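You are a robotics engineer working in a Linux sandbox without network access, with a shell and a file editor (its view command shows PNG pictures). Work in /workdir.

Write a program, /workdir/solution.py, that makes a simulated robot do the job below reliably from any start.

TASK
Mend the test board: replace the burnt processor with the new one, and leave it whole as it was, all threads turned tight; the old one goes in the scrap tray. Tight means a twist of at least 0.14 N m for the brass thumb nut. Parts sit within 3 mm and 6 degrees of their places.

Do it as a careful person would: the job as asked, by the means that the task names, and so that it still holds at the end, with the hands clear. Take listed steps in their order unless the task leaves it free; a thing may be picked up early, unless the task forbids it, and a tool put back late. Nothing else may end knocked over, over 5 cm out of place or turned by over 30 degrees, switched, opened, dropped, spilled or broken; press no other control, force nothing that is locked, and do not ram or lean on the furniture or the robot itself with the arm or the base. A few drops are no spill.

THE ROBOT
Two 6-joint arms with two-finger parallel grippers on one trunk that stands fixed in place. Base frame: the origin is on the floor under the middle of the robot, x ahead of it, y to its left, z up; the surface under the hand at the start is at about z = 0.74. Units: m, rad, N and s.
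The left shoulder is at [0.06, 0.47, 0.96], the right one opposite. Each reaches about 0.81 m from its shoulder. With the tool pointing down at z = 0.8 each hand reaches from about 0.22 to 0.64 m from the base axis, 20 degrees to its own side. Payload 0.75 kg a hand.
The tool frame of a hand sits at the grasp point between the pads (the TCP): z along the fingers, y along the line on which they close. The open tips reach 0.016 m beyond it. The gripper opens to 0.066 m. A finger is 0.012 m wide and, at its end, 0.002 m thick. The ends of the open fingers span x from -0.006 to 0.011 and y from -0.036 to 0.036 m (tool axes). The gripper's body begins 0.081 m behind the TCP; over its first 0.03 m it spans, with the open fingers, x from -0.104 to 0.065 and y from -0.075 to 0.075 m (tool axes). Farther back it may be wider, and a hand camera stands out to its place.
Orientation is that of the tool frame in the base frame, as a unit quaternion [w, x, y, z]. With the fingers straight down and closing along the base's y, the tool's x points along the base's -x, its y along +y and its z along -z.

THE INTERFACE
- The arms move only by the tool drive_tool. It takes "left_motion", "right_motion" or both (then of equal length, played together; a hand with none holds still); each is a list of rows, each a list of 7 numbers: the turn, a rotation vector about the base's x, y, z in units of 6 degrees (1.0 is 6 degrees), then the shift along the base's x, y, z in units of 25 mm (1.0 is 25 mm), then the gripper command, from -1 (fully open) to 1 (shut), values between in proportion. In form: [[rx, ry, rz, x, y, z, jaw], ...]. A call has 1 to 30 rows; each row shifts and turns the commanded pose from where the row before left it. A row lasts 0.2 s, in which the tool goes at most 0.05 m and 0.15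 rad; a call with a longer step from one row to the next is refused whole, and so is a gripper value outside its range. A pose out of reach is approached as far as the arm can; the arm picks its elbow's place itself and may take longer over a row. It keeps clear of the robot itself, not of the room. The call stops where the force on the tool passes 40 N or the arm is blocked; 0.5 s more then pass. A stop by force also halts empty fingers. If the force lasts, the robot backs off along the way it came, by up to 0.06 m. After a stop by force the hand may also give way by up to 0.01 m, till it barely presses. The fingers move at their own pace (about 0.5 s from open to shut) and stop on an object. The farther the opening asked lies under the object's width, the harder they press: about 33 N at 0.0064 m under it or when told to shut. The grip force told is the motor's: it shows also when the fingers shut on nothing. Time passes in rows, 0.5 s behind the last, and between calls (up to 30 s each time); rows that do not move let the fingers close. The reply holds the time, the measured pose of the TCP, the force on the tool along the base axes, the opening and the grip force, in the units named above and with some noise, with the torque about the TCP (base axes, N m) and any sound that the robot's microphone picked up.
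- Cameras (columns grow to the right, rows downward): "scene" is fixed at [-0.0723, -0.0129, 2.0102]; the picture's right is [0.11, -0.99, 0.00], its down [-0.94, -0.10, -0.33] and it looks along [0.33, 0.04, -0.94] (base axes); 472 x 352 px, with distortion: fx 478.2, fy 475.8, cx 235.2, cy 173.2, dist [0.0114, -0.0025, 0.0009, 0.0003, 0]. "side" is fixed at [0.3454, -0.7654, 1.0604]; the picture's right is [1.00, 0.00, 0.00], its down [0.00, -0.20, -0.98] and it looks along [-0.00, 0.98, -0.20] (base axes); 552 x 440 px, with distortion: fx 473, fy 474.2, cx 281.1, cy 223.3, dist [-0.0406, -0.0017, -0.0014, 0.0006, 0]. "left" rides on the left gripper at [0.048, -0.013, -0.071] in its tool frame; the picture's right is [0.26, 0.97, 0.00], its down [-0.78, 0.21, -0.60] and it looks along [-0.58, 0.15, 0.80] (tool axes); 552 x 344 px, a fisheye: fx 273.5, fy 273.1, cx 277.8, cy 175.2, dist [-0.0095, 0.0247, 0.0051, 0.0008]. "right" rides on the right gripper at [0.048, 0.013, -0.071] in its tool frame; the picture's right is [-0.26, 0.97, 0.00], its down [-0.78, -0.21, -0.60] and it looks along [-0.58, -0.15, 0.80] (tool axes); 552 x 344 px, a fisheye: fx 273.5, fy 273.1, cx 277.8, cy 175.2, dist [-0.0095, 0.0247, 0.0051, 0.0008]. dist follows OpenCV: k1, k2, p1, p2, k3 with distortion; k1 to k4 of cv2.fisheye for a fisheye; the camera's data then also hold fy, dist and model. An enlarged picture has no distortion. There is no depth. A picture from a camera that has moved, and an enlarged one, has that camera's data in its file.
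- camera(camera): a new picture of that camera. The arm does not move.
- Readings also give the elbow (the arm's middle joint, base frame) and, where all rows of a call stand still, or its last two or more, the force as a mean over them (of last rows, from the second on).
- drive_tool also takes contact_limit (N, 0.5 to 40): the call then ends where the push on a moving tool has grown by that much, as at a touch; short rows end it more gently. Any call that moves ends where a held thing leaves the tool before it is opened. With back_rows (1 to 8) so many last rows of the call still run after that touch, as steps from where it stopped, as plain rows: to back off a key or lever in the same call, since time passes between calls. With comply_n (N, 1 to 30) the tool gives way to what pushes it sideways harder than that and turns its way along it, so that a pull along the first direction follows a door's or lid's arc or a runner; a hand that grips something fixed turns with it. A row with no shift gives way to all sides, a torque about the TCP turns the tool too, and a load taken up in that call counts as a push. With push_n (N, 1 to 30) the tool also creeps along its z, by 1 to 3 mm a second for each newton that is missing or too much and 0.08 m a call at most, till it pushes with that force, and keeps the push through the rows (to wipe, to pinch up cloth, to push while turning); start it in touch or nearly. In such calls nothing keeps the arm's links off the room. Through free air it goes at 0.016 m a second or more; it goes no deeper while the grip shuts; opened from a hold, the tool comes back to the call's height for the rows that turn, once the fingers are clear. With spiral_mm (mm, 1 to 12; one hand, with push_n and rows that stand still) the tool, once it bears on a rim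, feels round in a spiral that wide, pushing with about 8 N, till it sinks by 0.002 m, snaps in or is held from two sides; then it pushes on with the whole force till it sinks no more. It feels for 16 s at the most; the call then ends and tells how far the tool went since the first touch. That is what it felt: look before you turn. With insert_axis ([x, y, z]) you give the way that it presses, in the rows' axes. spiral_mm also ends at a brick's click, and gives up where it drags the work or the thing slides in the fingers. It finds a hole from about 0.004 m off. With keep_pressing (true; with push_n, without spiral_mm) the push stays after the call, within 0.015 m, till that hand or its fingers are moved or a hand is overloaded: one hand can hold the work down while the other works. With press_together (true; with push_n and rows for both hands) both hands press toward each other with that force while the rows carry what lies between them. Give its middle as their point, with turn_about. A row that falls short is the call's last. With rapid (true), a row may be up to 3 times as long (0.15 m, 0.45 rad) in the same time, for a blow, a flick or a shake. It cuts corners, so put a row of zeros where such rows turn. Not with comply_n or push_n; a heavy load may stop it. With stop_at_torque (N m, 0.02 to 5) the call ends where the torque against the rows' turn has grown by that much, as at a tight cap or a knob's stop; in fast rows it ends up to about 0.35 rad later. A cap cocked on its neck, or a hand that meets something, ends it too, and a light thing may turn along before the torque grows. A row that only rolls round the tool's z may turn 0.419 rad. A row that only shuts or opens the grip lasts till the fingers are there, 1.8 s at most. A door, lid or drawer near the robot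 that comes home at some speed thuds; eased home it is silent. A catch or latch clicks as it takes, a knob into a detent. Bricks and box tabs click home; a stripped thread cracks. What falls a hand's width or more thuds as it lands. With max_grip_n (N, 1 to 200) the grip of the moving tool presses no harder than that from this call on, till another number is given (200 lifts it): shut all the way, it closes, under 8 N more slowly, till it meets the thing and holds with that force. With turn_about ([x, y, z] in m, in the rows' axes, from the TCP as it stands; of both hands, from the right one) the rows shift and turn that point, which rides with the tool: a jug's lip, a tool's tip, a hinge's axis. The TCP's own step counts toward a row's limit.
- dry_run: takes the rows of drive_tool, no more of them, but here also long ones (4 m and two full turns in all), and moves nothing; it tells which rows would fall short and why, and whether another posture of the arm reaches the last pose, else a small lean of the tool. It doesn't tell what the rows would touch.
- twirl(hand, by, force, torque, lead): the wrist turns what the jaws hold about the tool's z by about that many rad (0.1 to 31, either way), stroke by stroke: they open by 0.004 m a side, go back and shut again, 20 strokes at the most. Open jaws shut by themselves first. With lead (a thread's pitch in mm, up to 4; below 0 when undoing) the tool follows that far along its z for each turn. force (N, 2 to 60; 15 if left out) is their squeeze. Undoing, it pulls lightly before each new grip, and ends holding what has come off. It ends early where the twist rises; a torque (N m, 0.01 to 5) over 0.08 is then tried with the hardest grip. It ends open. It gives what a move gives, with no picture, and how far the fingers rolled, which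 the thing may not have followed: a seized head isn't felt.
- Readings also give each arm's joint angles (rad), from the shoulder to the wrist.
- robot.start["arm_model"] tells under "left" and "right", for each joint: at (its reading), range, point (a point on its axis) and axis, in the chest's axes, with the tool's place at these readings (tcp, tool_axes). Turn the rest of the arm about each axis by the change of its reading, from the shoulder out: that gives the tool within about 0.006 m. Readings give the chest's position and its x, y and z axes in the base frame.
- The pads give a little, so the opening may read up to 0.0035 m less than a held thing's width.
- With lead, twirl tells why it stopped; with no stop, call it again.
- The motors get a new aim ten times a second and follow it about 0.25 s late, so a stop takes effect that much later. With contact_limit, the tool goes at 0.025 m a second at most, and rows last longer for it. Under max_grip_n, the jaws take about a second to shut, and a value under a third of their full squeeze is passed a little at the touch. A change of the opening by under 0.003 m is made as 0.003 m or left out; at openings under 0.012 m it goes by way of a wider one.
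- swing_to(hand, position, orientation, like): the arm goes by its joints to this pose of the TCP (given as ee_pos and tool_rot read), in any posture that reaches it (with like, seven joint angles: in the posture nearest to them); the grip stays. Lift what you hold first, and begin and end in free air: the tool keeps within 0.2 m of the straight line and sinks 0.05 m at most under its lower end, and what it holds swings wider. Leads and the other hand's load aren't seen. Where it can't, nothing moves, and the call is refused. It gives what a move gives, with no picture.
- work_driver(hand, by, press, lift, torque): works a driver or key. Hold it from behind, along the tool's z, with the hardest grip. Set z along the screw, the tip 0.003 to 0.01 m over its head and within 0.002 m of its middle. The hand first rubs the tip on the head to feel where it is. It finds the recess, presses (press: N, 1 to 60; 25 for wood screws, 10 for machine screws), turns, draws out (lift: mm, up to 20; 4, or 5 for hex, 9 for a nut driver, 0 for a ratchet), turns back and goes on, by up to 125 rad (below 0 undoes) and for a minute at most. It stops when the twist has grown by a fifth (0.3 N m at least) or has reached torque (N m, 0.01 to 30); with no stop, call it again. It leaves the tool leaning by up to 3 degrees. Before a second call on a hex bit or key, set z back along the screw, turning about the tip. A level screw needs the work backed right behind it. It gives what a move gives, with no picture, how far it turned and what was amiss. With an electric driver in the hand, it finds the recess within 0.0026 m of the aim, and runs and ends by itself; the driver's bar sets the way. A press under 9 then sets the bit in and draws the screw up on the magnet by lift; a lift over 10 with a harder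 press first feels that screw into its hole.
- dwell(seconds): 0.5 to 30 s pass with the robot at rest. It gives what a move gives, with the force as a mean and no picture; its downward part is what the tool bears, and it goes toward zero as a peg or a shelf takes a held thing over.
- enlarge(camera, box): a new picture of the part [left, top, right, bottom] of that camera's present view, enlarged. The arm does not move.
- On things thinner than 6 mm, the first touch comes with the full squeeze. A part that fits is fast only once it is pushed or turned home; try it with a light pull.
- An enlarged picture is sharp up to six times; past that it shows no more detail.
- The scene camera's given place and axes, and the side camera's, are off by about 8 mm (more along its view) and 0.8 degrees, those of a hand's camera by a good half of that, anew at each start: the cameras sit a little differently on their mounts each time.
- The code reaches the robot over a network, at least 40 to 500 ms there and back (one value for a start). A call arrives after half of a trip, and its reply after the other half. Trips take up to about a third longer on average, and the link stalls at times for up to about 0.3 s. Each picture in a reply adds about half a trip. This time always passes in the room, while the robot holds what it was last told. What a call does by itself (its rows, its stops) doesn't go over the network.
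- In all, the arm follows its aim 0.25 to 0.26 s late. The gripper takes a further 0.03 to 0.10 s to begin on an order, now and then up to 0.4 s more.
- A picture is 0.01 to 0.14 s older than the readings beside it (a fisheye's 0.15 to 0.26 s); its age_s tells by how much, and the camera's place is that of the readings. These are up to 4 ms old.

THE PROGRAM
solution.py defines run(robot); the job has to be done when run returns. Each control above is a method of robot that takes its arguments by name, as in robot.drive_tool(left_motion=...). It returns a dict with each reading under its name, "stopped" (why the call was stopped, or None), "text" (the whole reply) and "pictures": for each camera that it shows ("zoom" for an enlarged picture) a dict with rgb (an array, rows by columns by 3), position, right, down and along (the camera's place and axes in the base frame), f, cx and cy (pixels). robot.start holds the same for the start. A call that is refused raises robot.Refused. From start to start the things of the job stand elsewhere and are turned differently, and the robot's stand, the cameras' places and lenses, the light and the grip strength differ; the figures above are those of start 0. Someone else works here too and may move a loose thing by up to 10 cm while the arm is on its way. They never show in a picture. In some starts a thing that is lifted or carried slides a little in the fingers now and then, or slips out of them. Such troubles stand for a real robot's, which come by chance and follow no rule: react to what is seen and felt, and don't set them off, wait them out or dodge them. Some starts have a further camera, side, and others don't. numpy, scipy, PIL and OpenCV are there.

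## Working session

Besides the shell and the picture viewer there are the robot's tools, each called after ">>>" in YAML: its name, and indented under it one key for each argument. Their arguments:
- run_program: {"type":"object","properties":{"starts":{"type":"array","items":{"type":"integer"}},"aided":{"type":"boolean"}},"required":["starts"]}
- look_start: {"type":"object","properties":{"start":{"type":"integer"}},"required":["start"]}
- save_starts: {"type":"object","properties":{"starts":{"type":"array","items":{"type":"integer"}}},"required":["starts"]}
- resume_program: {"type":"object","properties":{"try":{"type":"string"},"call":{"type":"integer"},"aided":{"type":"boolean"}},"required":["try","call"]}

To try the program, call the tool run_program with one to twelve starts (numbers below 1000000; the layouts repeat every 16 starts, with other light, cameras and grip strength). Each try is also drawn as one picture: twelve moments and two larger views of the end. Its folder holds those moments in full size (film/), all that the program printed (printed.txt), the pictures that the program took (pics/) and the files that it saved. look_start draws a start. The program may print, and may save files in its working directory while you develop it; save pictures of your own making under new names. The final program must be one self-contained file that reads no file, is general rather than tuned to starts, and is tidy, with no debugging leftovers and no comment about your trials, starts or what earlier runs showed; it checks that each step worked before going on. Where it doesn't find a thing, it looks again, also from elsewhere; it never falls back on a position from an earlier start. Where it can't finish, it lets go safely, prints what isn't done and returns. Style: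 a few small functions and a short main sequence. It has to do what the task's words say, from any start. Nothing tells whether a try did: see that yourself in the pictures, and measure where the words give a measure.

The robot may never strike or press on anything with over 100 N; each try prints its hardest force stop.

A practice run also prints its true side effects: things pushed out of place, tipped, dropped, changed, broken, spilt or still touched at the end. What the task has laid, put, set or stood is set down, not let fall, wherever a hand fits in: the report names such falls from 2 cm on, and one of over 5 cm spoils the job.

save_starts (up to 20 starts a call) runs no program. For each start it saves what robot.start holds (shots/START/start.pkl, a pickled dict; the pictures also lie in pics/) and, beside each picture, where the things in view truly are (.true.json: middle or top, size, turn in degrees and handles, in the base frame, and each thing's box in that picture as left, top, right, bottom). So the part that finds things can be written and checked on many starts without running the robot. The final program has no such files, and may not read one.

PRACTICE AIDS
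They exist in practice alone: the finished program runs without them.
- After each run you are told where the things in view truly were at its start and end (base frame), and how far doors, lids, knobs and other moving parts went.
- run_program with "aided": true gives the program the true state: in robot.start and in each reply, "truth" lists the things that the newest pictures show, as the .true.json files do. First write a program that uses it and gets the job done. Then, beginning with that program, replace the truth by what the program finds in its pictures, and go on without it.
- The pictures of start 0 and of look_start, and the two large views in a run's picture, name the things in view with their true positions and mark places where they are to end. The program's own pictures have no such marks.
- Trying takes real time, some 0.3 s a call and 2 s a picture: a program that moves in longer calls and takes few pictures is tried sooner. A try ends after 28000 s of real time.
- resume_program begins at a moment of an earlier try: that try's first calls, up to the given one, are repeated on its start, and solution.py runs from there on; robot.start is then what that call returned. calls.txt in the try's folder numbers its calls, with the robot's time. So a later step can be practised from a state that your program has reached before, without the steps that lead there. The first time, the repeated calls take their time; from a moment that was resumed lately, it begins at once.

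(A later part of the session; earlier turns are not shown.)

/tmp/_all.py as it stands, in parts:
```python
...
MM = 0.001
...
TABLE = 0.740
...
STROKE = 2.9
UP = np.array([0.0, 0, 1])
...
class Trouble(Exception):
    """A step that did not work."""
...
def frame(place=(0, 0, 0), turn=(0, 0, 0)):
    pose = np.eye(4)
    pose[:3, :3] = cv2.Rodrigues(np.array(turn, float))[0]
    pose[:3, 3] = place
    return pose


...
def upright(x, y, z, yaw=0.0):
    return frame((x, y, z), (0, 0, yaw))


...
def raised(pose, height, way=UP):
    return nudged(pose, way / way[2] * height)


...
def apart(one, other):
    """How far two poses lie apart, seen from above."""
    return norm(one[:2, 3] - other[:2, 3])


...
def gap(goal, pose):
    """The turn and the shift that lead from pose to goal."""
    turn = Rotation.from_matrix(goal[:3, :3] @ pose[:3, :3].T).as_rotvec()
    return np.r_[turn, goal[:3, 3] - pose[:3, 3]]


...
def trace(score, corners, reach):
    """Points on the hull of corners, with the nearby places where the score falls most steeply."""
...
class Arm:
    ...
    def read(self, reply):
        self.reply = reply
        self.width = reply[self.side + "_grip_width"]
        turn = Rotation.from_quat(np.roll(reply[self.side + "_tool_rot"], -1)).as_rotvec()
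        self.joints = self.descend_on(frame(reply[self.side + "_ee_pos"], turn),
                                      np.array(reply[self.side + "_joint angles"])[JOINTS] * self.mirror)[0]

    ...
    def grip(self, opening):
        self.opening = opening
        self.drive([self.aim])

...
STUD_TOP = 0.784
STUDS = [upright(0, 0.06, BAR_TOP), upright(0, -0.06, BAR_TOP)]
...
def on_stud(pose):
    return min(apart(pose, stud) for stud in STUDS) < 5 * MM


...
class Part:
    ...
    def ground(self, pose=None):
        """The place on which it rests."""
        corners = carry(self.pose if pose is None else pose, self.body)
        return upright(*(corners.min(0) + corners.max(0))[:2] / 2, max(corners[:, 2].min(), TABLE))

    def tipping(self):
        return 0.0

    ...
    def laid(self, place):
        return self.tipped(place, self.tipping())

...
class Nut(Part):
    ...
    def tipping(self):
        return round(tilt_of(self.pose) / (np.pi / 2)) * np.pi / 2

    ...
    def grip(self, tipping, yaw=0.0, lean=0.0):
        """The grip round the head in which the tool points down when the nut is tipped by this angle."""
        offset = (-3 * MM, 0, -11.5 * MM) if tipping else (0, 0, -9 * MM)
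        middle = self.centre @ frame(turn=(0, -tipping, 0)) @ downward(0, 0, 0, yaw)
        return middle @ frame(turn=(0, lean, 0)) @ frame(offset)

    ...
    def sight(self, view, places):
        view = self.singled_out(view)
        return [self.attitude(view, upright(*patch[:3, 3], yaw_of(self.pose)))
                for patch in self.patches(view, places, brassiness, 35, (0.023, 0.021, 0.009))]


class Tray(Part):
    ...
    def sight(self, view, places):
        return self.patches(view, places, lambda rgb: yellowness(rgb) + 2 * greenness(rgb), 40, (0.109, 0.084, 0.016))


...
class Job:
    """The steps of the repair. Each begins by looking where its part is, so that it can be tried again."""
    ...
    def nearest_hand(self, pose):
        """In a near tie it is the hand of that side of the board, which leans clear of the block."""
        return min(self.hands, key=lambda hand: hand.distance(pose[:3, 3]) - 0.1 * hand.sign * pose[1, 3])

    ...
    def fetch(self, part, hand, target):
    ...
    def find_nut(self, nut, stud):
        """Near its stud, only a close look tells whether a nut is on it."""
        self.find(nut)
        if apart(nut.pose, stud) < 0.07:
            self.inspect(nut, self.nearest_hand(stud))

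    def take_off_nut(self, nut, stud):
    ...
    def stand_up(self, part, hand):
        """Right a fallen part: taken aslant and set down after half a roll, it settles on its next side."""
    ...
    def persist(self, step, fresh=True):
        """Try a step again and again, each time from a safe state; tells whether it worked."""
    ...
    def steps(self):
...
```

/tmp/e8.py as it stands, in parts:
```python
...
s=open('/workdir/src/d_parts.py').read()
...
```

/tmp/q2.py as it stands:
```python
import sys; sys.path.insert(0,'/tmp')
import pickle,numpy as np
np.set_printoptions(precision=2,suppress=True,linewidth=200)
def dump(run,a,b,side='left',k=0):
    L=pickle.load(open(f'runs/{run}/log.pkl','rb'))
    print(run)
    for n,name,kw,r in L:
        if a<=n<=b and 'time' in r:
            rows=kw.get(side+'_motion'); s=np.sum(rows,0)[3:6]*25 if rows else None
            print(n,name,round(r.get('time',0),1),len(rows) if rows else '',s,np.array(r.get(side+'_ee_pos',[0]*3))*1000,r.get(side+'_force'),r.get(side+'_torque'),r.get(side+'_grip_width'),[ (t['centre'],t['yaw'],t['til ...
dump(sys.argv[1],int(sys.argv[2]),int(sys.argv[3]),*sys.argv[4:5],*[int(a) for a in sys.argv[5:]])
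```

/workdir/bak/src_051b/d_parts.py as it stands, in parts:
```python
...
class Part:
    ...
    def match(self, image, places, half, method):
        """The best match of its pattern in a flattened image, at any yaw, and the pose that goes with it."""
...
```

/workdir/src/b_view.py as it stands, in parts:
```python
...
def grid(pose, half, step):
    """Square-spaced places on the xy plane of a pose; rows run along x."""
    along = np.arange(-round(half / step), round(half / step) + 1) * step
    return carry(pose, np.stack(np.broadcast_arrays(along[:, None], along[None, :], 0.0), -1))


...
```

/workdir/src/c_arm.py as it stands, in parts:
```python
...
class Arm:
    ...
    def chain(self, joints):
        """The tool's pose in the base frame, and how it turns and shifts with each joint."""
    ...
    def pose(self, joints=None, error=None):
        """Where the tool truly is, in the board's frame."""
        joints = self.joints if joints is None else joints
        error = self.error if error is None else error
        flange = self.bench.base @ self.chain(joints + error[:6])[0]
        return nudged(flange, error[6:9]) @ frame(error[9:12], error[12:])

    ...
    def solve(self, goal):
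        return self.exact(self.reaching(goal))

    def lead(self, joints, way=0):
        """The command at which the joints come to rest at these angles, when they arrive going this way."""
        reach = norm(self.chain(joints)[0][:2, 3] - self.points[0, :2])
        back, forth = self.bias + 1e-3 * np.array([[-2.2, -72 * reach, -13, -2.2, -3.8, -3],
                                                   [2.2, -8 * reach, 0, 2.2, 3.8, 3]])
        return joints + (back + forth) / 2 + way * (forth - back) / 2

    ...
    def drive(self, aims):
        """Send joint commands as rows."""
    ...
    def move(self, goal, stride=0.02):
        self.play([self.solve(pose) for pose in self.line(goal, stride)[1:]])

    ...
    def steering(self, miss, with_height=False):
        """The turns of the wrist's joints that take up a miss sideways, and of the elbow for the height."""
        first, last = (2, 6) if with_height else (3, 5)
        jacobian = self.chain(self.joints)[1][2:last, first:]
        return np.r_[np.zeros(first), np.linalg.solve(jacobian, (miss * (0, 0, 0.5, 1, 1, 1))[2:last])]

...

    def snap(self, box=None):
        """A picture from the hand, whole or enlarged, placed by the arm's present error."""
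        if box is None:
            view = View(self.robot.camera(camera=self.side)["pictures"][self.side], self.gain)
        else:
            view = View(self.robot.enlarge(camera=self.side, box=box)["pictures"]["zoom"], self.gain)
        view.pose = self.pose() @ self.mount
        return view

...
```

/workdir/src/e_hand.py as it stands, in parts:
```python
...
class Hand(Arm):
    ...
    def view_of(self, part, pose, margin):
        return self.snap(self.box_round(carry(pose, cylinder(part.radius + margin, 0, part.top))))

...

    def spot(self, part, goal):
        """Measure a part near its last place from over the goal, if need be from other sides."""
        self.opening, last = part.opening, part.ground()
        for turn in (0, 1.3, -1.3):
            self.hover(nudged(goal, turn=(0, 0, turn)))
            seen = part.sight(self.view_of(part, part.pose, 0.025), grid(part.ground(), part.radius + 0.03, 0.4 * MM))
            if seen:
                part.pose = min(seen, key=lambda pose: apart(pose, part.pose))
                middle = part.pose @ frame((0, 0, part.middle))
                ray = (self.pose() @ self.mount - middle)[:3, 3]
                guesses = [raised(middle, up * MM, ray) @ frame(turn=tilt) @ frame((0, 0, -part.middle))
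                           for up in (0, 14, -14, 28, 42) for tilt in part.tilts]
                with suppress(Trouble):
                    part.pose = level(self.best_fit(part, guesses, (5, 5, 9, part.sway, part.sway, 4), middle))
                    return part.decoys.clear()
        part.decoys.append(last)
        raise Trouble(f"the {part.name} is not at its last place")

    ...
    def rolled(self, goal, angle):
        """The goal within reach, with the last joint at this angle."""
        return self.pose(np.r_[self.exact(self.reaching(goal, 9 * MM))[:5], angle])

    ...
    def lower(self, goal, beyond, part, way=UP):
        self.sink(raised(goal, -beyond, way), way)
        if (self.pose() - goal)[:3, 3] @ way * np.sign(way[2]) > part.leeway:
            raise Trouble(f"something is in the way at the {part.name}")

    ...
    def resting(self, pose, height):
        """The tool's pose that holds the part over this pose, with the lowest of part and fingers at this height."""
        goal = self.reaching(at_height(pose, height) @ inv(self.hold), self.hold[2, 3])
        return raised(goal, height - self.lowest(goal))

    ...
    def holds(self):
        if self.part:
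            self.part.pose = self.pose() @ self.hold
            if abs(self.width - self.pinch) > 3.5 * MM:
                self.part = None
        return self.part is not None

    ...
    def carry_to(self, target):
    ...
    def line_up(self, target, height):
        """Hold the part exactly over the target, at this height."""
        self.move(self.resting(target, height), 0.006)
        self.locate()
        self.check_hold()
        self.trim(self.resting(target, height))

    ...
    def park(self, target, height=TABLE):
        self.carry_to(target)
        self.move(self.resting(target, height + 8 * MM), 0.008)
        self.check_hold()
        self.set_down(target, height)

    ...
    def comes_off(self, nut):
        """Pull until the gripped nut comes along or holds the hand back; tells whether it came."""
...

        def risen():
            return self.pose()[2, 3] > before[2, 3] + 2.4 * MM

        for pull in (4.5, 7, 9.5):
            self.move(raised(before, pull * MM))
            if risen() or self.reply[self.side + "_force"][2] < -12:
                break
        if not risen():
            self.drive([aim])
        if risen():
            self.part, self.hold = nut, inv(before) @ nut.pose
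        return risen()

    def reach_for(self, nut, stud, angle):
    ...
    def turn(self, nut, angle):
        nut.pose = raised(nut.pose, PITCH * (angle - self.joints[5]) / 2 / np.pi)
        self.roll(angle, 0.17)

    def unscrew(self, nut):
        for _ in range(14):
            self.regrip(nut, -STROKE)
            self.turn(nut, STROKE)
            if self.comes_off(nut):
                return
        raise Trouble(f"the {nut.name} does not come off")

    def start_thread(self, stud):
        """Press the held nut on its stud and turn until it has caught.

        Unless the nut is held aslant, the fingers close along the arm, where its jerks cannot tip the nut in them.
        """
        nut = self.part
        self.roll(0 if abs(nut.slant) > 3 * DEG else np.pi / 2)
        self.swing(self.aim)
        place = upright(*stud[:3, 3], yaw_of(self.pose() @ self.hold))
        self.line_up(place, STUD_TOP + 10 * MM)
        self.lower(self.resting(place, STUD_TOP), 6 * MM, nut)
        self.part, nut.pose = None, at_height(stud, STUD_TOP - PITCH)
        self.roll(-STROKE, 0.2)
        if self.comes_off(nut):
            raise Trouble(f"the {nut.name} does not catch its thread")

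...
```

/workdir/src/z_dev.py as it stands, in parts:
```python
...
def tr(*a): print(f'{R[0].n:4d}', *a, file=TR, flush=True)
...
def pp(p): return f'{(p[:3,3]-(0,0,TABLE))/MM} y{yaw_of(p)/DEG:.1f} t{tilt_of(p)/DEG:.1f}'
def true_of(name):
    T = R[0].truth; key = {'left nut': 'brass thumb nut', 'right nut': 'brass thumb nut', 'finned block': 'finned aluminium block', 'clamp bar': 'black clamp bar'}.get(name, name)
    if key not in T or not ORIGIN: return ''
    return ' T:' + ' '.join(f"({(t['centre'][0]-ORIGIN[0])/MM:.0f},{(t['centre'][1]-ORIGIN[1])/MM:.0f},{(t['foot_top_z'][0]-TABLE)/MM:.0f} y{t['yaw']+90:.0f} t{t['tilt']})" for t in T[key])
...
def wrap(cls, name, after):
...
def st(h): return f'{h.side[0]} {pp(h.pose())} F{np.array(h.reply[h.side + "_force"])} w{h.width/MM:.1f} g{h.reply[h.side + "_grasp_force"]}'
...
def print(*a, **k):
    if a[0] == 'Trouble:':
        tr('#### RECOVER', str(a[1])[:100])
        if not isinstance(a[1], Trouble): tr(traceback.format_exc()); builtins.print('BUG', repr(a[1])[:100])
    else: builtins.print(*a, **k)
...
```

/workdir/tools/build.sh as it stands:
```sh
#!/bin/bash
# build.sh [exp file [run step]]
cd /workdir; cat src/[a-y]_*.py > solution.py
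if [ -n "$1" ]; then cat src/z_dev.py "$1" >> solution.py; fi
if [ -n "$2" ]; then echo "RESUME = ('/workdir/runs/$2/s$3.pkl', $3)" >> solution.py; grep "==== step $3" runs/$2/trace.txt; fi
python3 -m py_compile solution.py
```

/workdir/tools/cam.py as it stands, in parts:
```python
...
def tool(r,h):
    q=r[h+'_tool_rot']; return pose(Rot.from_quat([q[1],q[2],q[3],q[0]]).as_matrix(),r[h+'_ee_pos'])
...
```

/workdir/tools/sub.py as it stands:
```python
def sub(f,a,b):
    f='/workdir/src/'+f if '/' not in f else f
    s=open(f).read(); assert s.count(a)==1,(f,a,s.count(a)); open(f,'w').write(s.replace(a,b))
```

View /tmp/m.png

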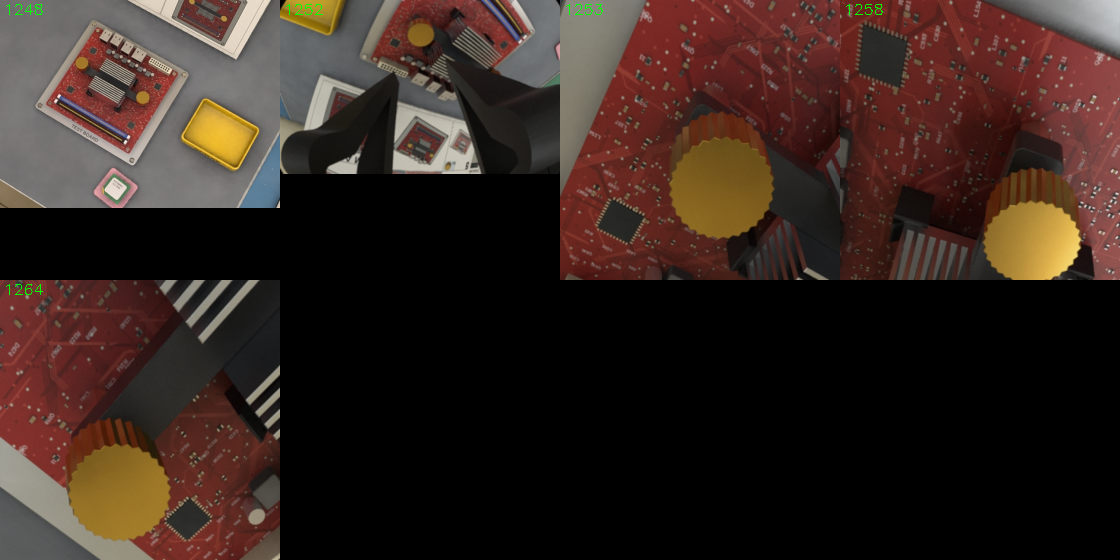

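```bash
cd /workdir && cat > /tmp/pulls.py <<'E'
import sys,glob,pickle,re,numpy as np
np.set_printoptions(precision=1,suppress=True,linewidth=200)
T=[];F=[]
for run in sys.argv[1:]:
  for d in sorted(glob.glob(f'/workdir/runs/{run}_*')):
    try: L={n:(name,kw,r) for n,name,kw,r in pickle.load(open(d+'/log.pkl','rb'))}
    except Exception as e: continue
    lines=open(d+'/trace.txt').read().split('\n'); prev=0
    for l in lines:
        m=re.match(r' *(\d+) (\S+)',l)
        if not m: continue
        n=int(m.group(1))
        if m.group(2)=='comes_off:':
            ok=l.split()[2]=='True'; side={'l':'left','r':'right'}[l.split()[3]]
            if not all(k in L and side+'_ee_pos' in L[k][2] for k in range(prev,n+1)): continue
            z0=L[prev][2][side+'_ee_pos'][2]
            seq=[((L[k][2][side+'_ee_pos'][2]-z0)*1000,L[k][2][side+'_force'][2]) for k in range(prev+1,n+1)]
            nxt=[((L[k][2][side+'_ee_pos'][2]-z0)*1000,L[k][2][side+'_force'][2]) for k in (n+1,) if k in L and side+'_ee_pos' in L[k][2]]
            (T if ok else F).append((d[-12:],n,seq,nxt,L[prev][2][side+'_force'][2]))
        if m.group(2) in ('roll:','close_on:'): prev=n
print(len(T),len(F))
def show(e): print(e[0],e[1],'F0',e[4],' '.join(f'({a:.1f},{b:.0f})' for a,b in e[2]),'->',' '.join(f'({a:.1f},{b:.0f})' for a,b in e[3]))
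print('true, lowest force'); [show(e) for e in sorted(T,key=lambda e:e[2][-1][1])[:14]]
print('true, pulls',np.bincount([len(e[2]) for e in T]),'rise pct',np.percentile([e[2][-1][0] for e in T],[0,5,25,50,75,100]),'force',np.percentile([e[2][-1][1] for e in T],[0,5,25,50,75,100]))
print('false, highest rise'); [show(e) for e in sorted(F,key=lambda e:-max(a for a,b in e[2]))[:14]]
print('false, pulls',np.bincount([len(e[2])-1 for e in F]),'rise pct',np.percentile([max(a for a,b in e[2]) for e in F],[0,5,25,50,75,95,100]),'force',np.percentile([min(b for a,b in e[2]) for e in F],[0,5,25,50,75,95,100]))
E
python3 /tmp/pulls.py 081 082 083 084 085 086
```

```text
306 472
true, lowest force
086_start411 2072 F0 5.2 (0.1,-8) (2.7,-19) -> (2.6,-4)
086_start282 1220 F0 2.2 (0.2,-10) (3.3,-10) -> (3.5,-18)
085_start266 163 F0 1.6 (2.7,-8) -> (14.6,-6)
085_start412 791 F0 11.0 (3.8,-8) -> (13.1,-6)
083_start413 304 F0 1.2 (3.5,-8) -> (13.7,-7)
081_start271 306 F0 0.0 (3.2,-8) -> (13.6,-7)
086_start412 1088 F0 7.8 (3.2,-8) -> (13.0,-7)
085_start266 1388 F0 7.7 (1.3,-6) (5.6,-8) -> (11.3,-5)
085_start288 1840 F0 8.7 (3.5,-8) -> (12.5,-7)
086_start267 1191 F0 9.0 (1.4,-9) (2.3,-8) (9.3,-8) -> (15.9,-5)
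081_start283 158 F0 2.2 (3.6,-7) -> (12.9,-6)
081_start289 156 F0 3.0 (3.7,-7) -> (13.2,-8)
085_start288 1942 F0 6.7 (5.2,-7) -> (15.0,-7)
083_start263 151 F0 0.9 (4.1,-7) -> (13.3,-6)
true, pulls [  0 248  54   4] rise pct [ 2.5  2.9  3.7  4.5  5.9 13.6] force [-18.7  -7.3  -6.7  -6.1  -5.1   0.8]
false, highest rise
083_start411 249 F0 3.6 (0.2,-8) (1.3,-21) (1.6,1) -> (1.6,1)
085_start266 150 F0 -0.1 (1.5,-5) (1.5,-11) (1.5,-12) (1.2,4) -> (1.2,4)
086_start267 1186 F0 6.2 (1.4,-19) (1.4,9) -> (-0.7,8)
081_start278 124 F0 -0.3 (1.2,-20) (1.4,1) -> (1.5,-1)
086_start266 819 F0 5.7 (1.0,-18) (1.3,9) -> (-0.2,8)
085_start412 788 F0 6.8 (1.3,-18) (1.2,15) -> (1.4,12)
086_start282 820 F0 4.5 (0.2,-10) (1.2,-20) (1.3,7) -> (0.2,9)
085_start266 87 F0 -0.2 (1.1,-18) (0.9,3) -> (0.8,1)
085_start266 3243 F0 4.6 (0.1,-9) (1.1,-22) (0.8,6) -> (-1.1,2)
085_start412 1277 F0 8.2 (1.1,-20) (0.9,11) -> (-0.3,9)
086_start266 116 F0 2.2 (1.1,-18) (1.0,3) -> (-1.2,-0)
083_start413 106 F0 5.6 (1.0,-23) (0.7,7) -> (0.7,4)
085_start266 135 F0 0.2 (1.0,-19) (0.7,3) -> (-0.6,-1)
085_start266 458 F0 8.6 (1.0,-18) (0.7,11) -> (-3.4,0)
false, pulls [  0 402  62   8] rise pct [-0.4  0.   0.1  0.2  0.3  0.9  1.6] force [-26.3 -22.  -19.2 -17.6 -15.7 -13.3 -11.7]
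```

```bash
cd /workdir && for s in 266:1810 266:2056 282:452 282:1079 288:876 288:1384 411:697 412:909; do r=${s%:*}; n=${s#*:}; echo "== $s"; awk -v n=$n '$1>=n-12 && $1<=n' runs/086_start$r/trace.txt | grep -v "xx\|RECOVER" | tail -3 | cut -c1-130; side=$(grep "^ *$n .*RECOVER" runs/086_start$r/trace.txt | grep -o "left\|right" | head -1); python3 /tmp/q2.py 086_start$r $((n-4)) $n $side 5 | cut -c1-130 | tail -n +2; done
```

```text
== 266:1810
1805 arc: -0.5,-0.6,6.7 -0.6,-0.9,3.7 0.1,0.1,-0.3 0.1,-0.1,-0.4 0.5,-0.4,-1.1 0.5,-0.4,-1.1 0.5,-0.4,-1.1 0.5,-0.5,-1.2 F6.7
1806 roll: q-2.89 lag 6 T0.03 z63.5 w20.5
1809    !! [drive_tool] stopped in row 1 (left hand): the force on the tool passed its limit at 40 N (the readings
1806 drive_tool 2319.5 15 [ 0.01  0.11 -0.01] [461.    8.7 805.4] [0.4, 0.3, 11.3] [0.22, 0.33, 0.03] 0.0205 []
1807 drive_tool 2320.4 1 [ 0.92 -1.53 27.35] [460.7   8.9 805.7] [19.3, -21.6, -8.5] [0.3, -0.05, 0.01] 0.0205 []
1808 drive_tool 2321.2 1 [-1.03  0.38  2.39] [460.7   9.  805.7] [22.5, -26.5, -9.5] [0.44, 0.07, -0.02] 0.0205 []
1809 drive_tool 2322.3 1 [0.04 1.37 2.31] [460.7   9.  805.6] [-13.6, 16.0, -3.8] [-0.22, -0.17, 0.07] 0.0205 []
1810 swing_to 2323.2  None [460.7   9.  805.7] [-13.4, 15.5, -4.8] [-0.31, -0.23, 0.03] 0.0205 []
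== 266:2056
2052 arc: -0.1,0.0,7.4 0.1,-0.2,3.7 0.1,-0.2,0.7 0.4,-0.5,0.2 0.6,-0.3,-1.0 0.8,-0.3,-1.1 0.7,-0.3,-1.0 0.8,-0.3,-1.0 F5.6
2053 roll: q-2.89 lag 7 T0.03 z64.9 w20.5
2055    !! [drive_tool] stopped in row 1 (left hand): the force on the tool passed its limit at 40 N (the readings
2052 drive_tool 2628.0 1 [-0.33  0.36 -2.  ] [462.5   8.1 808.4] [-12.1, 13.8, 5.6] [-0.31, -0.32, 0.0] 0.0205 []
2053 drive_tool 2631.8 15 [ 0.01  0.11 -0.01] [463.2   7.6 806.7] [12.4, -13.1, 8.0] [0.19, 0.24, 0.03] 0.0205 []
2054 drive_tool 2632.6 1 [ 5.45 -4.22 28.66] [462.9   7.7 807. ] [10.9, -12.8, -11.5] [-0.05, -0.12, 0.02] 0.0205 []
2055 drive_tool 2633.9 1 [-1.61  1.    2.23] [462.9   7.8 806.9] [-7.0, 8.6, -3.8] [0.24, 0.13, -0.01] 0.0205 []
2056 swing_to 2634.7  None [462.9   7.7 806.9] [-12.9, 15.4, -4.7] [-0.31, -0.27, 0.03] 0.0205 []
== 282:452
 449 fit: right nut [ -0.1 -60.2  50.7] y3.8 t0.3 d[0.1 0.1 0. ] m0.93 of 1 T:(0,60,38 y0 t0) (0,-60,50 y176 t0)
 449 check_hold: [ 0.5  0.1 21.4] tilt [-7.8 -0.5]
 451    !! [drive_tool] stopped in row 1 (right hand): the force on the tool passed its limit at 40 N (the reading
450 drive_tool 594.8 1 [0.65 0.74 4.57] [460.6   0.6 815.3] [3.2, 5.9, 1.3] [-0.21, 0.1, 0.03] 0.0202 []
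451 drive_tool 596.2 1 [-0.76 -0.81 -0.19] [459.1  -1.7 807.6] [-3.5, -4.4, -0.6] [0.09, -0.22, 0.01] 0.0204 []
452 swing_to 597.1  None [458.9  -2.  807.2] [10.7, 13.7, 3.2] [-0.16, 0.25, -0.02] 0.0204 []
== 282:1079
1075 arc: -0.5,-0.2,6.5 0.5,0.5,4.8 -0.6,-0.0,1.1 -0.2,0.1,-0.5 -0.0,0.2,-0.5 0.2,0.3,-0.7 0.2,0.4,-0.7 F10.3
1076 roll: q-2.89 lag 9 T0.04 z65.8 w20.4
1078    !! [drive_tool] stopped in row 1 (right hand): the force on the tool passed its limit at 40 N (the reading
1075 drive_tool 1348.6 1 [-0.31 -0.36 -2.01] [460.6   0.7 807.7] [9.4, 9.7, 10.3] [-0.22, 0.37, -0.02] 0.0204 []
1076 drive_tool 1352.4 15 [-0.03 -0.09 -0.01] [461.    1.2 806.4] [-6.5, -7.9, 2.3] [0.04, -0.03, 0.04] 0.0204 []
1077 drive_tool 1353.4 1 [ 2.9   3.98 26.29] [460.9   1.  806.6] [22.4, 24.6, -7.6] [-0.22, 0.35, 0.04] 0.0204 []
1078 drive_tool 1354.7 1 [-1.4  -0.94  2.21] [460.7   0.8 806.6] [-12.6, -14.9, -4.2] [0.21, 0.03, 0.03] 0.0204 []
1079 swing_to 1355.6  None [460.7   0.8 806.6] [-6.5, -7.1, -4.1] [0.21, -0.07, 0.06] 0.0204 []
== 288:876
 868 fit: right nut [ -0.7 -59.5  52.9] y89.1 t0.6 d[ 0.  -0.   0.1] m0.98 of 1 T:(0,60,38 y0 t0) (0,-60,52 y36 t1)
 868 check_hold: [ 1.7 -0.  24.4] tilt [0.6 0.1]
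 875    !! [drive_tool] stopped in row 1 (left hand): the force on the tool passed its limit at 40 N (the readings
872 drive_tool 1186.4 1 [-0.92  0.45  0.03] [417.3  59.4 820. ] [-4.6, 3.7, -0.2] [-0.18, -0.14, 0.03] 0.0204 []
873 drive_tool 1187.3 1 [ -2.4    1.44 -11.13] [416.3  60.6 816.6] [1.7, -1.0, 3.1] [0.19, 0.23, 0.01] 0.0204 []
874 drive_tool 1188.3 1 [ 0.4  -1.02 -2.04] [416.1  60.7 812.7] [-1.4, 1.7, 3.2] [0.21, 0.23, -0.05] 0.0204 []
875 drive_tool 1189.5 1 [ 0.55 -1.11 -2.04] [415.9  58.6 811. ] [-10.6, 11.8, -0.4] [-0.26, -0.29, 0.03] 0.0202 []
876 swing_to 1190.5  None [415.7  58.9 811.4] [0.3, -1.9, -0.8] [-0.05, 0.01, -0.02] 0.0202 []
== 288:1384
1378 fit: right nut [ -0.8 -59.6  51.1] y89.1 t0.8 d[-0.  -0.   0.1] m0.96 of 1 T:(0,60,38 y0 t0) (0,-60,51 y186 t1)
1378 check_hold: [ 0.6  0.  22.2] tilt [0.3 0.1]
1383    !! [drive_tool] stopped in row 1 (left hand): the force on the tool passed its limit at 40 N (the readings
1380 drive_tool 1843.6 1 [0.88 0.6  2.28] [415.8  58.5 816.7] [-9.1, 10.4, -0.8] [-0.28, -0.13, -0.02] 0.0202 []
1381 drive_tool 1844.6 1 [ -2.92   2.41 -11.71] [415.3  59.5 812.7] [2.4, -1.3, 3.3] [0.24, 0.2, 0.02] 0.0202 []
1382 drive_tool 1845.6 1 [ 0.53 -1.06 -2.05] [414.4  60.2 807.7] [-9.5, 11.4, 3.2] [0.05, 0.08, 0.0] 0.0202 []
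1383 drive_tool 1846.8 1 [ 1.18 -1.57 -2.08] [415.9  58.2 807.9] [-4.8, 4.9, -1.1] [-0.31, -0.47, 0.04] 0.0204 []
1384 swing_to 1847.8  None [415.9  58.2 807.9] [1.4, -0.8, 0.0] [-0.23, -0.04, 0.0] 0.0204 []
== 411:697
 693 arc: 0.3,-0.0,2.5 0.8,-0.6,2.2 0.9,-0.4,1.7 -0.0,-0.7,0.7 0.5,-0.3,-0.9 0.3,-0.1,-0.8 0.3,-0.1,-0.8 0.4,-0.1,-0.8 F5.8
 694 roll: q-2.89 lag 8 T0.04 z63.7 w20.2
 696    !! [drive_tool] stopped in row 1 (left hand): the force on the tool passed its limit at 40 N (the readings
693 drive_tool 1091.5 1 [-0.32  0.37 -2.  ] [461.8   3.7 805.7] [-3.6, 5.1, 5.8] [0.13, 0.11, 0.01] 0.0202 []
694 drive_tool 1095.4 15 [-0.16  0.12 -0.03] [460.9   4.3 803.3] [-5.8, 6.8, 6.1] [-0.22, 0.04, 0.04] 0.0202 []
695 drive_tool 1096.5 1 [ 3.67 -3.33 28.75] [460.7   4.3 803.5] [22.6, -24.9, -7.3] [0.11, 0.26, -0.01] 0.0202 []
696 drive_tool 1098.0 1 [-0.9   0.37  2.37] [460.6   4.4 803.5] [-8.0, 8.8, -3.8] [0.21, 0.21, 0.03] 0.0202 []
697 swing_to 1099.1  None [460.6   4.4 803.5] [-14.7, 17.4, -5.6] [-0.32, -0.27, -0.01] 0.0202 []
== 412:909
 904 fit: right nut [ -0.2 -59.3  53.4] y84.2 t0.4 d[0.  0.1 0. ] m0.99 of 1 T:(0,60,38 y0 t0) (0,-59,53 y65 t0)
 904 check_hold: [ 0.7  0.  23.6] tilt [0.8 0.1]
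 908    !! [drive_tool] stopped in row 1 (left hand): the force on the tool passed its limit at 40 N (the readings
905 drive_tool 1087.6 1 [-0.85  0.77 -6.89] [413.6  53.1 817.8] [5.5, -6.5, -1.6] [0.29, 0.14, -0.04] 0.0204 []
906 drive_tool 1088.4 1 [ -2.78   1.99 -14.68] [412.6  54.1 813.6] [1.4, -1.8, 3.4] [0.23, 0.15, -0.03] 0.0204 []
907 drive_tool 1089.3 1 [ 0.82 -0.85 -2.  ] [412.   55.2 809.1] [-8.2, 6.8, 1.2] [0.09, 0.08, -0.01] 0.0204 []
908 drive_tool 1090.3 1 [ 1.26 -1.65 -1.98] [413.8  53.4 809.4] [-0.8, 0.7, 0.4] [-0.13, -0.24, -0.02] 0.0204 []
909 swing_to 1091.1  None [413.8  53.4 809.4] [-8.2, 8.8, -4.0] [-0.35, -0.44, -0.01] 0.0204 []
```

```bash
cd /workdir && cat > /tmp/pulls2.py <<'E'
exec(open('/tmp/pulls.py').read().split("print(len(T)")[0].replace("L[k][2][side+'_force'][2]) for k in range","L[k][2][side+'_force'][2],np.linalg.norm(L[k][2][side+'_force'])) for k in range"))
a=np.array([p for e in T for p in e[2]]); print('free: low rise rows',a[a[:,0]<2.4][np.argsort(-a[a[:,0]<2.4][:,2])][:10].round(1).tolist()); print('free norm max',np.sort(a[:,2])[-8:])
a=np.array([p for e in F for p in e[2][:-2]]); print('held, not last pull: norm',np.sort(a[:,2]).round(0))
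a=np.array([e[2][-2] for e in F]); print('held last norm',np.percentile(a[:,2],[0,5,50,95,100]))
E
python3 /tmp/pulls2.py 081 082 083 084 085 086; grep -n "sink(" src/[a-f]*.py
```

```text
free: low rise rows [[0.9, -9.6, 39.0], [0.2, -9.6, 36.7], [0.4, -8.0, 35.8], [0.1, -7.7, 35.6], [0.3, -7.4, 34.3], [1.5, -7.7, 34.1], [1.1, -6.7, 33.3], [0.7, -8.0, 33.2], [0.4, -7.6, 32.8], [0.6, -8.6, 32.5]]
free norm max [33.2 33.3 34.1 34.3 35.6 35.8 36.7 39. ]
held, not last pull: norm [10. 10. 12. 14. 14. 15. 15. 16. 16. 17. 21. 21. 22. 22. 22. 23. 23. 24. 24. 25. 25. 25. 26. 26. 26. 26. 28. 29. 30. 31. 31. 31. 31. 33. 33. 33. 33. 33. 33. 33. 34. 34. 34. 34. 34. 34. 34. 34. 34.
 34. 34. 34. 35. 35. 35. 35. 36. 36. 36. 36. 36. 36. 36. 37. 37. 37. 37. 37. 38. 38. 39. 39. 39. 39. 39. 39. 40. 40.]
held last norm [13.2 15.7 19.3 27.8 38. ]
src/c_arm.py:236:    def sink(self, goal, way=UP, press=3 * MM):
src/d_parts.py:161:    def sink(self):
src/e_hand.py:103:        self.sink(raised(goal, -beyond, way), way)
src/f_job.py:293:                hand.sink(raised(hand.pose(), TABLE - 0.015 - hand.lowest(hand.pose())))
```

```bash
cd /workdir && cat > /tmp/pulls3.py <<'E'
exec(open('/tmp/pulls.py').read().split("print(len(T)")[0].replace("L[k][2][side+'_force'][2]) for k in range","L[k][2][side+'_force'][2],np.sum(L[k][1].get(side+'_motion',[[0]*7]),0)[5]*25) for k in range"))
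print(len(T),len(F))
for e in T:
    if e[2] and e[2][-1][2]<-5: print(e[0],e[1],np.round(e[2],1).tolist(),np.round(e[3],1).tolist())
E
python3 /tmp/pulls3.py 06? 07? 08?
```

```text
474 1558
085_start266 2985 [[2.2, -4.9, 27.1], [5.0, 0.8, -16.1]] [[16.5, -5.3]]
```

```bash
cd /workdir && python3 - <<'E'
exec(open('/workdir/tools/sub.py').read())
sub('e_hand.py','''        def risen():
            return self.pose()[2, 3] > before[2, 3] + 2.4 * MM

        for pull in (4.5, 7, 9.5):
            self.move(raised(before, pull * MM))
            if risen() or self.reply[self.side + "_force"][2] < -12:
                break
        if not risen():
            self.drive([aim])
        if risen():
            self.part, self.hold = nut, inv(before) @ nut.pose
        return risen()
''','''        def risen(height):
            return self.pose()[2, 3] > before[2, 3] + height * MM

        for pull in (4.5, 7, 9.5):
            self.move(raised(before, pull * MM))
            if risen(2.4) or self.reply[self.side + "_force"][2] < -12:
                break
        if risen(2.4):
            self.move(raised(before, 12 * MM))
        if risen(5):
            self.part, self.hold = nut, inv(before) @ nut.pose
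        else:
            self.drive([aim])
        return self.part is nut
''')
sub('e_hand.py','''        self.line_up(place, STUD_TOP + 10 * MM)
        self.lower(self.resting(place, STUD_TOP), 6 * MM, nut)
''','''        self.line_up(raised(place, 10 * MM, self.arc()), STUD_TOP + 10 * MM)
        if self.press(self.resting(place, STUD_TOP)) > nut.leeway:
            raise Trouble(f"the {nut.name} does not go on its stud")
''')
sub('c_arm.py','''    def sink(self, goal, way=UP, press=3 * MM):
        """Go down along a line toward a pose in short steps, until it is reached or the hand bears on something."""
        plan, steer, lags = self.joints, np.zeros(6), [0.0, 0.0]
        while self.pose()[2, 3] > goal[2, 3] + MM:
            lag, height = lags[-1] - np.median(lags), self.pose()[2, 3]
            if lag > 3 * press or lag > press and self.reply[self.side + "_force"][2] > 5:
                return
            step = np.linalg.solve(self.chain(plan)[1], np.r_[0, 0, 0, -2 * MM * way / way[2]])
''','''    def touches(self, lags):
        """Whether the hand bears on something, told by how it has come to trail its way down."""
        lag = lags[-1] - np.median(lags)
        return lag > 9 * MM or lag > 3 * MM and self.reply[self.side + "_force"][2] > 5

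    def sink(self, goal, way=UP):
        """Go down along a line toward a pose in short steps, until it is reached or the hand bears on something."""
        plan, steer, lags = self.joints, np.zeros(6), [0.0, 0.0]
        while self.pose()[2, 3] > goal[2, 3] + MM and not self.touches(lags):
            height = self.pose()[2, 3]
            step = np.linalg.solve(self.chain(plan)[1], np.r_[0, 0, 0, -2 * MM * way / way[2]])
''')
sub('c_arm.py','''    def snap(self, box=None):
''','''    def arc(self):
        """The way in which the shoulder alone moves the tool."""
        return self.bench.base[:3, :3] @ self.chain(self.joints)[1][3:, 1]

    def press(self, goal):
        """Bear down at a pose by the shoulder, which unlike the elbow does not jerk; tells the height that is left."""
        way, plan, lags = self.arc(), self.joints, [0.0, 0.0]
        step, left, last = np.eye(6)[1] * -2 * MM / way[2], (self.pose() - goal)[2, 3], np.inf
        while left > -5 * MM and not self.touches(lags):
            free = left > 2 * MM or left < last - MM
            steer = free * self.steering(gap(raised(goal, left, way), self.pose()))
            plan = plan + step
            self.drive([np.where(step, self.lead(plan, np.sign(step)), self.aim + 0.7 * steer)])
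            lags.append(self.pose()[2, 3] - self.pose(plan)[2, 3])
            left, last = (self.pose() - goal)[2, 3], left
        return left

    def snap(self, box=None):
''')
sub('e_hand.py','''            seen = part.sight(self.view_of(part, part.pose, 0.025), grid(part.ground(), part.radius + 0.03, 0.4 * MM))
            if seen:
                part.pose = min(seen, key=lambda pose: apart(pose, part.pose))
                middle = part.pose @ frame((0, 0, part.middle))
                ray = (self.pose() @ self.mount - middle)[:3, 3]
''','''            view = self.view_of(part, part.pose, 0.025)
            levels = [raised(part.ground(), up, (view.pose - part.pose)[:3, 3]) for up in (0, 0.025, 0.05)]
            seen = next(filter(None, (part.sight(view, grid(at, part.radius + 0.03, 0.4 * MM)) for at in levels)), None)
            if seen:
                part.pose = min(seen, key=lambda pose: apart(pose, part.pose))
                middle = part.pose @ frame((0, 0, part.middle))
                ray = (view.pose - middle)[:3, 3]
''')
E
cat src/b_view.py | sed -n 1,130p; cat tools/devlib.py
```

```text
# ---------------------------------------------------------------- pictures

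class View:
    """A picture with its lens and its camera's pose."""

    def __init__(self, picture, gain=1.0):
        self.rgb = np.float32(picture["rgb"] * np.where(picture["rgb"] > 252, np.maximum(gain, 1), gain))
        self.focus = np.array([picture["f"], picture.get("fy", picture["f"])])
        self.centre = np.array([picture["cx"], picture["cy"]])
        self.model = picture.get("model")
        self.dist = picture.get("dist")
        self.pose = frame_of_axes(picture["position"], [picture[a] for a in ("right", "down", "along")])

    def project(self, points, pose=None):
        pose = self.pose if pose is None else pose
        local = (np.asarray(points) - pose[:3, 3]) @ pose[:3, :3]
        k = self.dist
        if self.model == "fisheye":
            radius = norm(local[..., :2], axis=-1, keepdims=True) + 1e-12
            angle = np.arctan2(radius, local[..., 2:])
            flat = local[..., :2] / radius * angle * np.polyval([k[3], k[2], k[1], k[0], 1], angle ** 2)
        else:
            flat = local[..., :2] / np.maximum(local[..., 2:], 1e-4)
            if self.model:
                flat = flat * np.polyval([k[1], k[0], 1], (flat ** 2).sum(-1, keepdims=True))
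        return flat * self.focus + self.centre

    def scaled(self, factor):
        view = copy(self)
        view.rgb = cv2.resize(self.rgb, None, fx=factor, fy=factor, interpolation=cv2.INTER_AREA)
        view.focus, view.centre = self.focus * factor, (self.centre + 0.5) * factor - 0.5
        return view

    def box_round(self, points):
        pixels = self.project(points)
        size = self.rgb.shape[1::-1]
        low = np.clip(pixels.min(0), 0, np.subtract(size, 40))
        return [int(v) for v in (*low, *np.clip(pixels.max(0), low + 40, size))]

    def silhouette(self, bodies):
        """The pixels that convex bodies cover."""
        mask = np.zeros(self.rgb.shape[:2], np.uint8)
        for corners in bodies:
            pixels = np.rint(self.project(corners)).clip(-3000, 3000).astype(np.int32)
            cv2.fillConvexPoly(mask, cv2.convexHull(pixels), 1)
        return mask

    def without(self, mask):
        view = copy(self)
        view.rgb = np.where(mask[..., None], np.float32(np.nan), self.rgb)
        return view

    def flatten(self, grid):
        """The picture as it would lie on a grid of places; black where it shows nothing."""
        pixels = np.clip(self.project(grid), -9, 9999).astype(np.float32)
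        return cv2.remap(self.rgb, pixels, None, cv2.INTER_CUBIC)

    def balance(self):
        """The gains that take the colour cast out, by the grey mat round the board."""
        places = grid(upright(0, 0, TABLE), 0.125, 2 * MM)
        colours = self.flatten(places)
        grey = np.median(colours[(abs(places[..., :2]).max(-1) > 0.1) & colours.any(-1)], 0)
        return grey[1] / grey * (0.96, 1, 1.02)


def grid(pose, half, step):
    """Square-spaced places on the xy plane of a pose; rows run along x."""
    along = np.arange(-round(half / step), round(half / step) + 1) * step
    return carry(pose, np.stack(np.broadcast_arrays(along[:, None], along[None, :], 0.0), -1))


def spacing(places):
    return norm(places[1, 0] - places[0, 0])


def blurred(image, sigma):
    return cv2.GaussianBlur(image.astype(np.float32), (0, 0), sigma)


def grainy(image, amount):
    """The image with a fine chequer on it, so that its blank parts match no pattern."""
    return np.float32(image + amount * (np.indices(image.shape).sum(0) % 2))


def redness(rgb):
    return rgb[..., 0] - (rgb[..., 1] + rgb[..., 2]) / 2


def is_red(rgb):
    red, green, blue = np.moveaxis(rgb + 4, -1, 0)
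    return (red > 1.25 * green) & (red > 1.15 * blue) & (green < 1.35 * blue)


def contours(mask):
    return cv2.findContours(np.uint8(mask), cv2.RETR_EXTERNAL, cv2.CHAIN_APPROX_SIMPLE)[0]


def depths(mask):
    return cv2.distanceTransform(np.uint8(mask), cv2.DIST_L2, 5)


def blobs(mask, places, bridge, stout=0.0):
    """The smallest rectangles round a mask's patches, less what is thinner than stout: (pose, length, width, fill)."""
    step = spacing(places)
    mask = cv2.morphologyEx(np.uint8(mask), cv2.MORPH_CLOSE, np.ones((bridge, bridge)))
    cv2.drawContours(mask, contours(mask), -1, 1, cv2.FILLED)
    found, radius = [], stout / 2 / step
    for contour in contours(depths(depths(mask) <= radius) <= radius):
        corners = places[contour[:, 0, 1], contour[:, 0, 0]]
        (x, y), sides, angle = cv2.minAreaRect(corners[:, :2].astype(np.float32))
        if min(sides) > 2 * step:
            yaw = wrapped((angle + 90 * (sides[1] > sides[0])) * DEG, np.pi)
            fill = cv2.contourArea(cv2.convexHull(contour)) * step ** 2 / np.prod(sides)
            found.append((upright(x, y, corners[0, 2], yaw), max(sides) + step, min(sides) + step, fill))
    return found


def trace(score, corners, reach):
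    """Points on the hull of corners, with the nearby places where the score falls most steeply."""
    hull = cv2.convexHull(corners.astype(np.float32), returnPoints=False)[:, 0]
    first, second = hull, np.roll(hull, -1)
    lengths = norm(corners[second] - corners[first], axis=1)
    spots = np.linspace(0, lengths.sum(), 200, endpoint=False) + 0.5
    edge = np.minimum(np.searchsorted(np.cumsum(lengths), spots), len(hull) - 1)
    share = (1 - (np.cumsum(lengths)[edge] - spots) / lengths[edge])[:, None]
    mix = np.eye(len(corners))[first[edge]] * (1 - share) + np.eye(len(corners))[second[edge]] * share
    normals = (corners[second] - corners[first])[edge, ::-1] * (1, -1) / lengths[edge, None]
    steps = np.arange(-reach - 1, reach + 1.1, 0.5)
    probes = (mix @ corners)[:, None] + steps[None, :, None] * normals[:, None]
    profile = map_coordinates(score, [probes[..., 1], probes[..., 0]], order=1, cval=np.nan)
import glob,pickle,json,os
_src=''.join(open(f).read() for f in sorted(glob.glob('/workdir/src/[a-y]_*.py')))
exec(compile(_src,'/tmp/_all.py','exec')); open('/tmp/_all.py','w').write(_src)
np.set_printoptions(precision=2,suppress=True,linewidth=200)
def show(ims,cols=3,out='/tmp/m.png',scale=1):
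    ims=[np.clip(i,0,255).astype(np.uint8) for i in ims]; ims=[np.dstack([i]*3) if i.ndim==2 else i for i in ims]
    if scale!=1: ims=[cv2.resize(i,None,fx=scale,fy=scale,interpolation=cv2.INTER_AREA) for i in ims]
    h=max(i.shape[0] for i in ims); w=max(i.shape[1] for i in ims); rows=-(-len(ims)//cols)
    W=np.zeros((h*rows,w*min(cols,len(ims)),3),np.uint8)
    for k,i in enumerate(ims): W[k//cols*h:k//cols*h+i.shape[0],k%cols*w:k%cols*w+i.shape[1]]=i
    cv2.imwrite(out,W[...,::-1])
from PIL import Image
def pic(path):
    j=json.load(open(path.replace('.png','.json'))); j['rgb']=np.array(Image.open(path).convert('RGB')); return j
def state(path):
    d=pickle.load(open(path,'rb')); bench=Bench.__new__(Bench); bench.__dict__.update(d['bench']); arms={}
    for s in ('left','right'):
        a=Arm.__new__(Arm); a.__dict__.update(d[s]); a.bench=bench; arms[s]=a
    return bench,arms,d
def pnp(view,known,start):
    view.pose=start
    for reach in (40,8,3):
        pairs=match_print(view,known,reach)
        if pairs is None: return None
        P=view.pose
        f=least_squares(lambda x: softened((view.project(pairs[0],nudged(P,x[3:],x[:3]))-pairs[1]).ravel(),.5),np.zeros(6),x_scale=.01)
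        view.pose=nudged(P,f.x[3:],f.x[:3])
    return view.pose,len(pairs[0]),np.sqrt((f.fun**2).mean())
def mkview(d):
    v=View.__new__(View); v.__dict__.update(d); v.rgb=v.rgb.astype(np.float32); return v
def data(pat,tag):
    out=[]
    for f in sorted(glob.glob(f'/workdir/runs/{pat}/data.pkl')):
        d=pickle.load(open(f,'rb'))
        for e in d['D']:
            if e['tag']==tag: e['view']=mkview(e['view']); e['run']=f.split('/')[-2]; e['start_truth']=d['truth']; out.append(e)
    return out
class _Rob: pass
def load_job(path):
    class U(pickle.Unpickler):
        def persistent_load(s, i): return None
    d = U(open(path, 'rb')).load(); made = {}
    def build(o):
        if isinstance(o, list): return [build(v) for v in o]
        if isinstance(o, dict) and '__c' in o:
            if id(o) not in made:
                c = globals()[o['__c']]; made[id(o)] = x = c.__new__(c); x.__dict__.update({k: build(v) for k, v in o.items() if k != '__c'})
            return made[id(o)]
        return o
    job = build(d["job"]); job.bench.parts = [*job.nuts, job.block, job.burnt, job.fresh, job.tray]
    for p in job.bench.parts: p.misses = Counter(); p.decoys = []
    return job
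def scene_view(job, path):
    v = View(pic(path)); v.pose = job.bench.shift @ v.pose; return v
class Done(BaseException): pass
class Replay:
    """Returns a run's logged replies in order."""
    class Refused(Exception): pass
    def __init__(s, run, n, until=1e9):
        s.log = pickle.load(open(f'/workdir/runs/{run}/log.pkl', 'rb')); s.until = until
        files = [f for f in sorted(glob.glob(f'/workdir/runs/{run}/pics/*.png'), key=lambda f: int(f.split('/')[-1].split('_')[0])) if '/000_' not in f]
        shots = [e[0] for e in s.log if e[1] in ('camera', 'enlarge')]
        s.files = dict(zip(shots, files[-len(shots):])); s.by = {e[0]: e for e in s.log}; s.n = n
    def __getattr__(s, name):
        def call(**kw):
            s.n += 1
            if s.n > s.until or s.n not in s.by: raise Done()
            n, was, _, r = s.by[s.n]; assert was == name, (n, was, name)
            if n in s.files: r = dict(r, pictures={'zoom' if name == 'enlarge' else kw['camera']: pic(s.files[n])})
            return r
        return call
def replay(run, step, until):
    class U(pickle.Unpickler):
        def persistent_load(s, i): return None
    n = U(open(f'/workdir/runs/{run}/s{step}.pkl', 'rb')).load()['n']
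    job = load_job(f'/workdir/runs/{run}/s{step}.pkl'); rob = Replay(run, n, until)
    for o in (job, job.bench, *job.hands): o.robot = rob
    return job, rob
def play_from(job, step):
    try:
        for _, st in job.steps()[step:]: job.persist(st)
    except Done: pass
```

```bash
cd /workdir && python3 - <<'E'
exec(open('/workdir/tools/sub.py').read())
sub('e_hand.py','''    def spot(self, part, goal):
''','''    def glimpse(self, part):
        """Where a picture shows a part at about its last place, or on top of something there."""
        view = self.view_of(part, part.pose, 0.025)
        for up in (0, 0.025, 0.05):
            plane = raised(part.ground(), up, (view.pose - part.pose)[:3, 3])
            seen = part.sight(view, grid(plane, part.radius + 0.03, 0.4 * MM))
            if seen:
                return min(seen, key=lambda pose: apart(pose, plane))
        return None

    def spot(self, part, goal):
''')
sub('e_hand.py','''            view = self.view_of(part, part.pose, 0.025)
            levels = [raised(part.ground(), up, (view.pose - part.pose)[:3, 3]) for up in (0, 0.025, 0.05)]
            seen = next(filter(None, (part.sight(view, grid(at, part.radius + 0.03, 0.4 * MM)) for at in levels)), None)
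            if seen:
                part.pose = min(seen, key=lambda pose: apart(pose, part.pose))
                middle = part.pose @ frame((0, 0, part.middle))
                ray = (view.pose - middle)[:3, 3]
''','''            seen = self.glimpse(part)
            if seen is not None:
                part.pose, middle = seen, seen @ frame((0, 0, part.middle))
                ray = (self.pose() @ self.mount - middle)[:3, 3]
''')
E
cat > exp/threads2.py <<'E'
RESUME = None
def experiment(robot):
    job = Job(robot); steps = job.steps()
    tr('==== step 0')
    if not job.persist(steps[0][1]): return print('FAILED at', 0)
    for nut, stud in zip(job.nuts, STUDS):
        nut.pose = upright(-0.01, 1.4 * stud[1, 3], TABLE)
        job.persist(lambda: job.find_nut(nut, stud)); tr('#### FOUND', pp(nut.pose))
    tr('==== step 2')
    if not job.persist(steps[2][1]): return print('FAILED at', 2)
    nut, stud = job.nuts[1], STUDS[1]; hand = job.nearest_hand(stud); todo = list('R' * 12); nut.slant = hand.rolled(stud @ nut.grip(0), 0)[2, 0]
    def go():
        while todo:
            if not hand.holds():
                fallen = nut.tipping(); job.find_nut(nut, stud)
                if on_stud(nut.pose): job.take_off_nut(nut, stud)
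                elif fallen or nut.tipping(): job.stand_up(nut, hand)
                job.fetch(nut, hand, stud)
                if nut.tipping(): raise Trouble('fallen')
            hand.carry_to(stud); todo.pop(0)
            hand.start_thread(stud)
            tr('#### TRY R ok', true_of('right nut').split(') ')[-1])
            hand.turn(nut, STROKE)
            if not hand.comes_off(nut): hand.unscrew(nut)
            hand.park(nut.laid(job.spare))
    for k in range(3):
        if job.persist(go, fresh=not k): break
    job.persist(job.clear_view, fresh=False)
    print('DONE')
E
cat >> src/z_dev.py <<'E'
wrap(Arm, 'press', lambda s, r, g: f'{r/MM:.1f} ' + st(s) + f' off {gap(s.pose(), g)[3:]/MM}')
E
bash tools/build.sh exp/threads2.py
```

```text
(no output)
```

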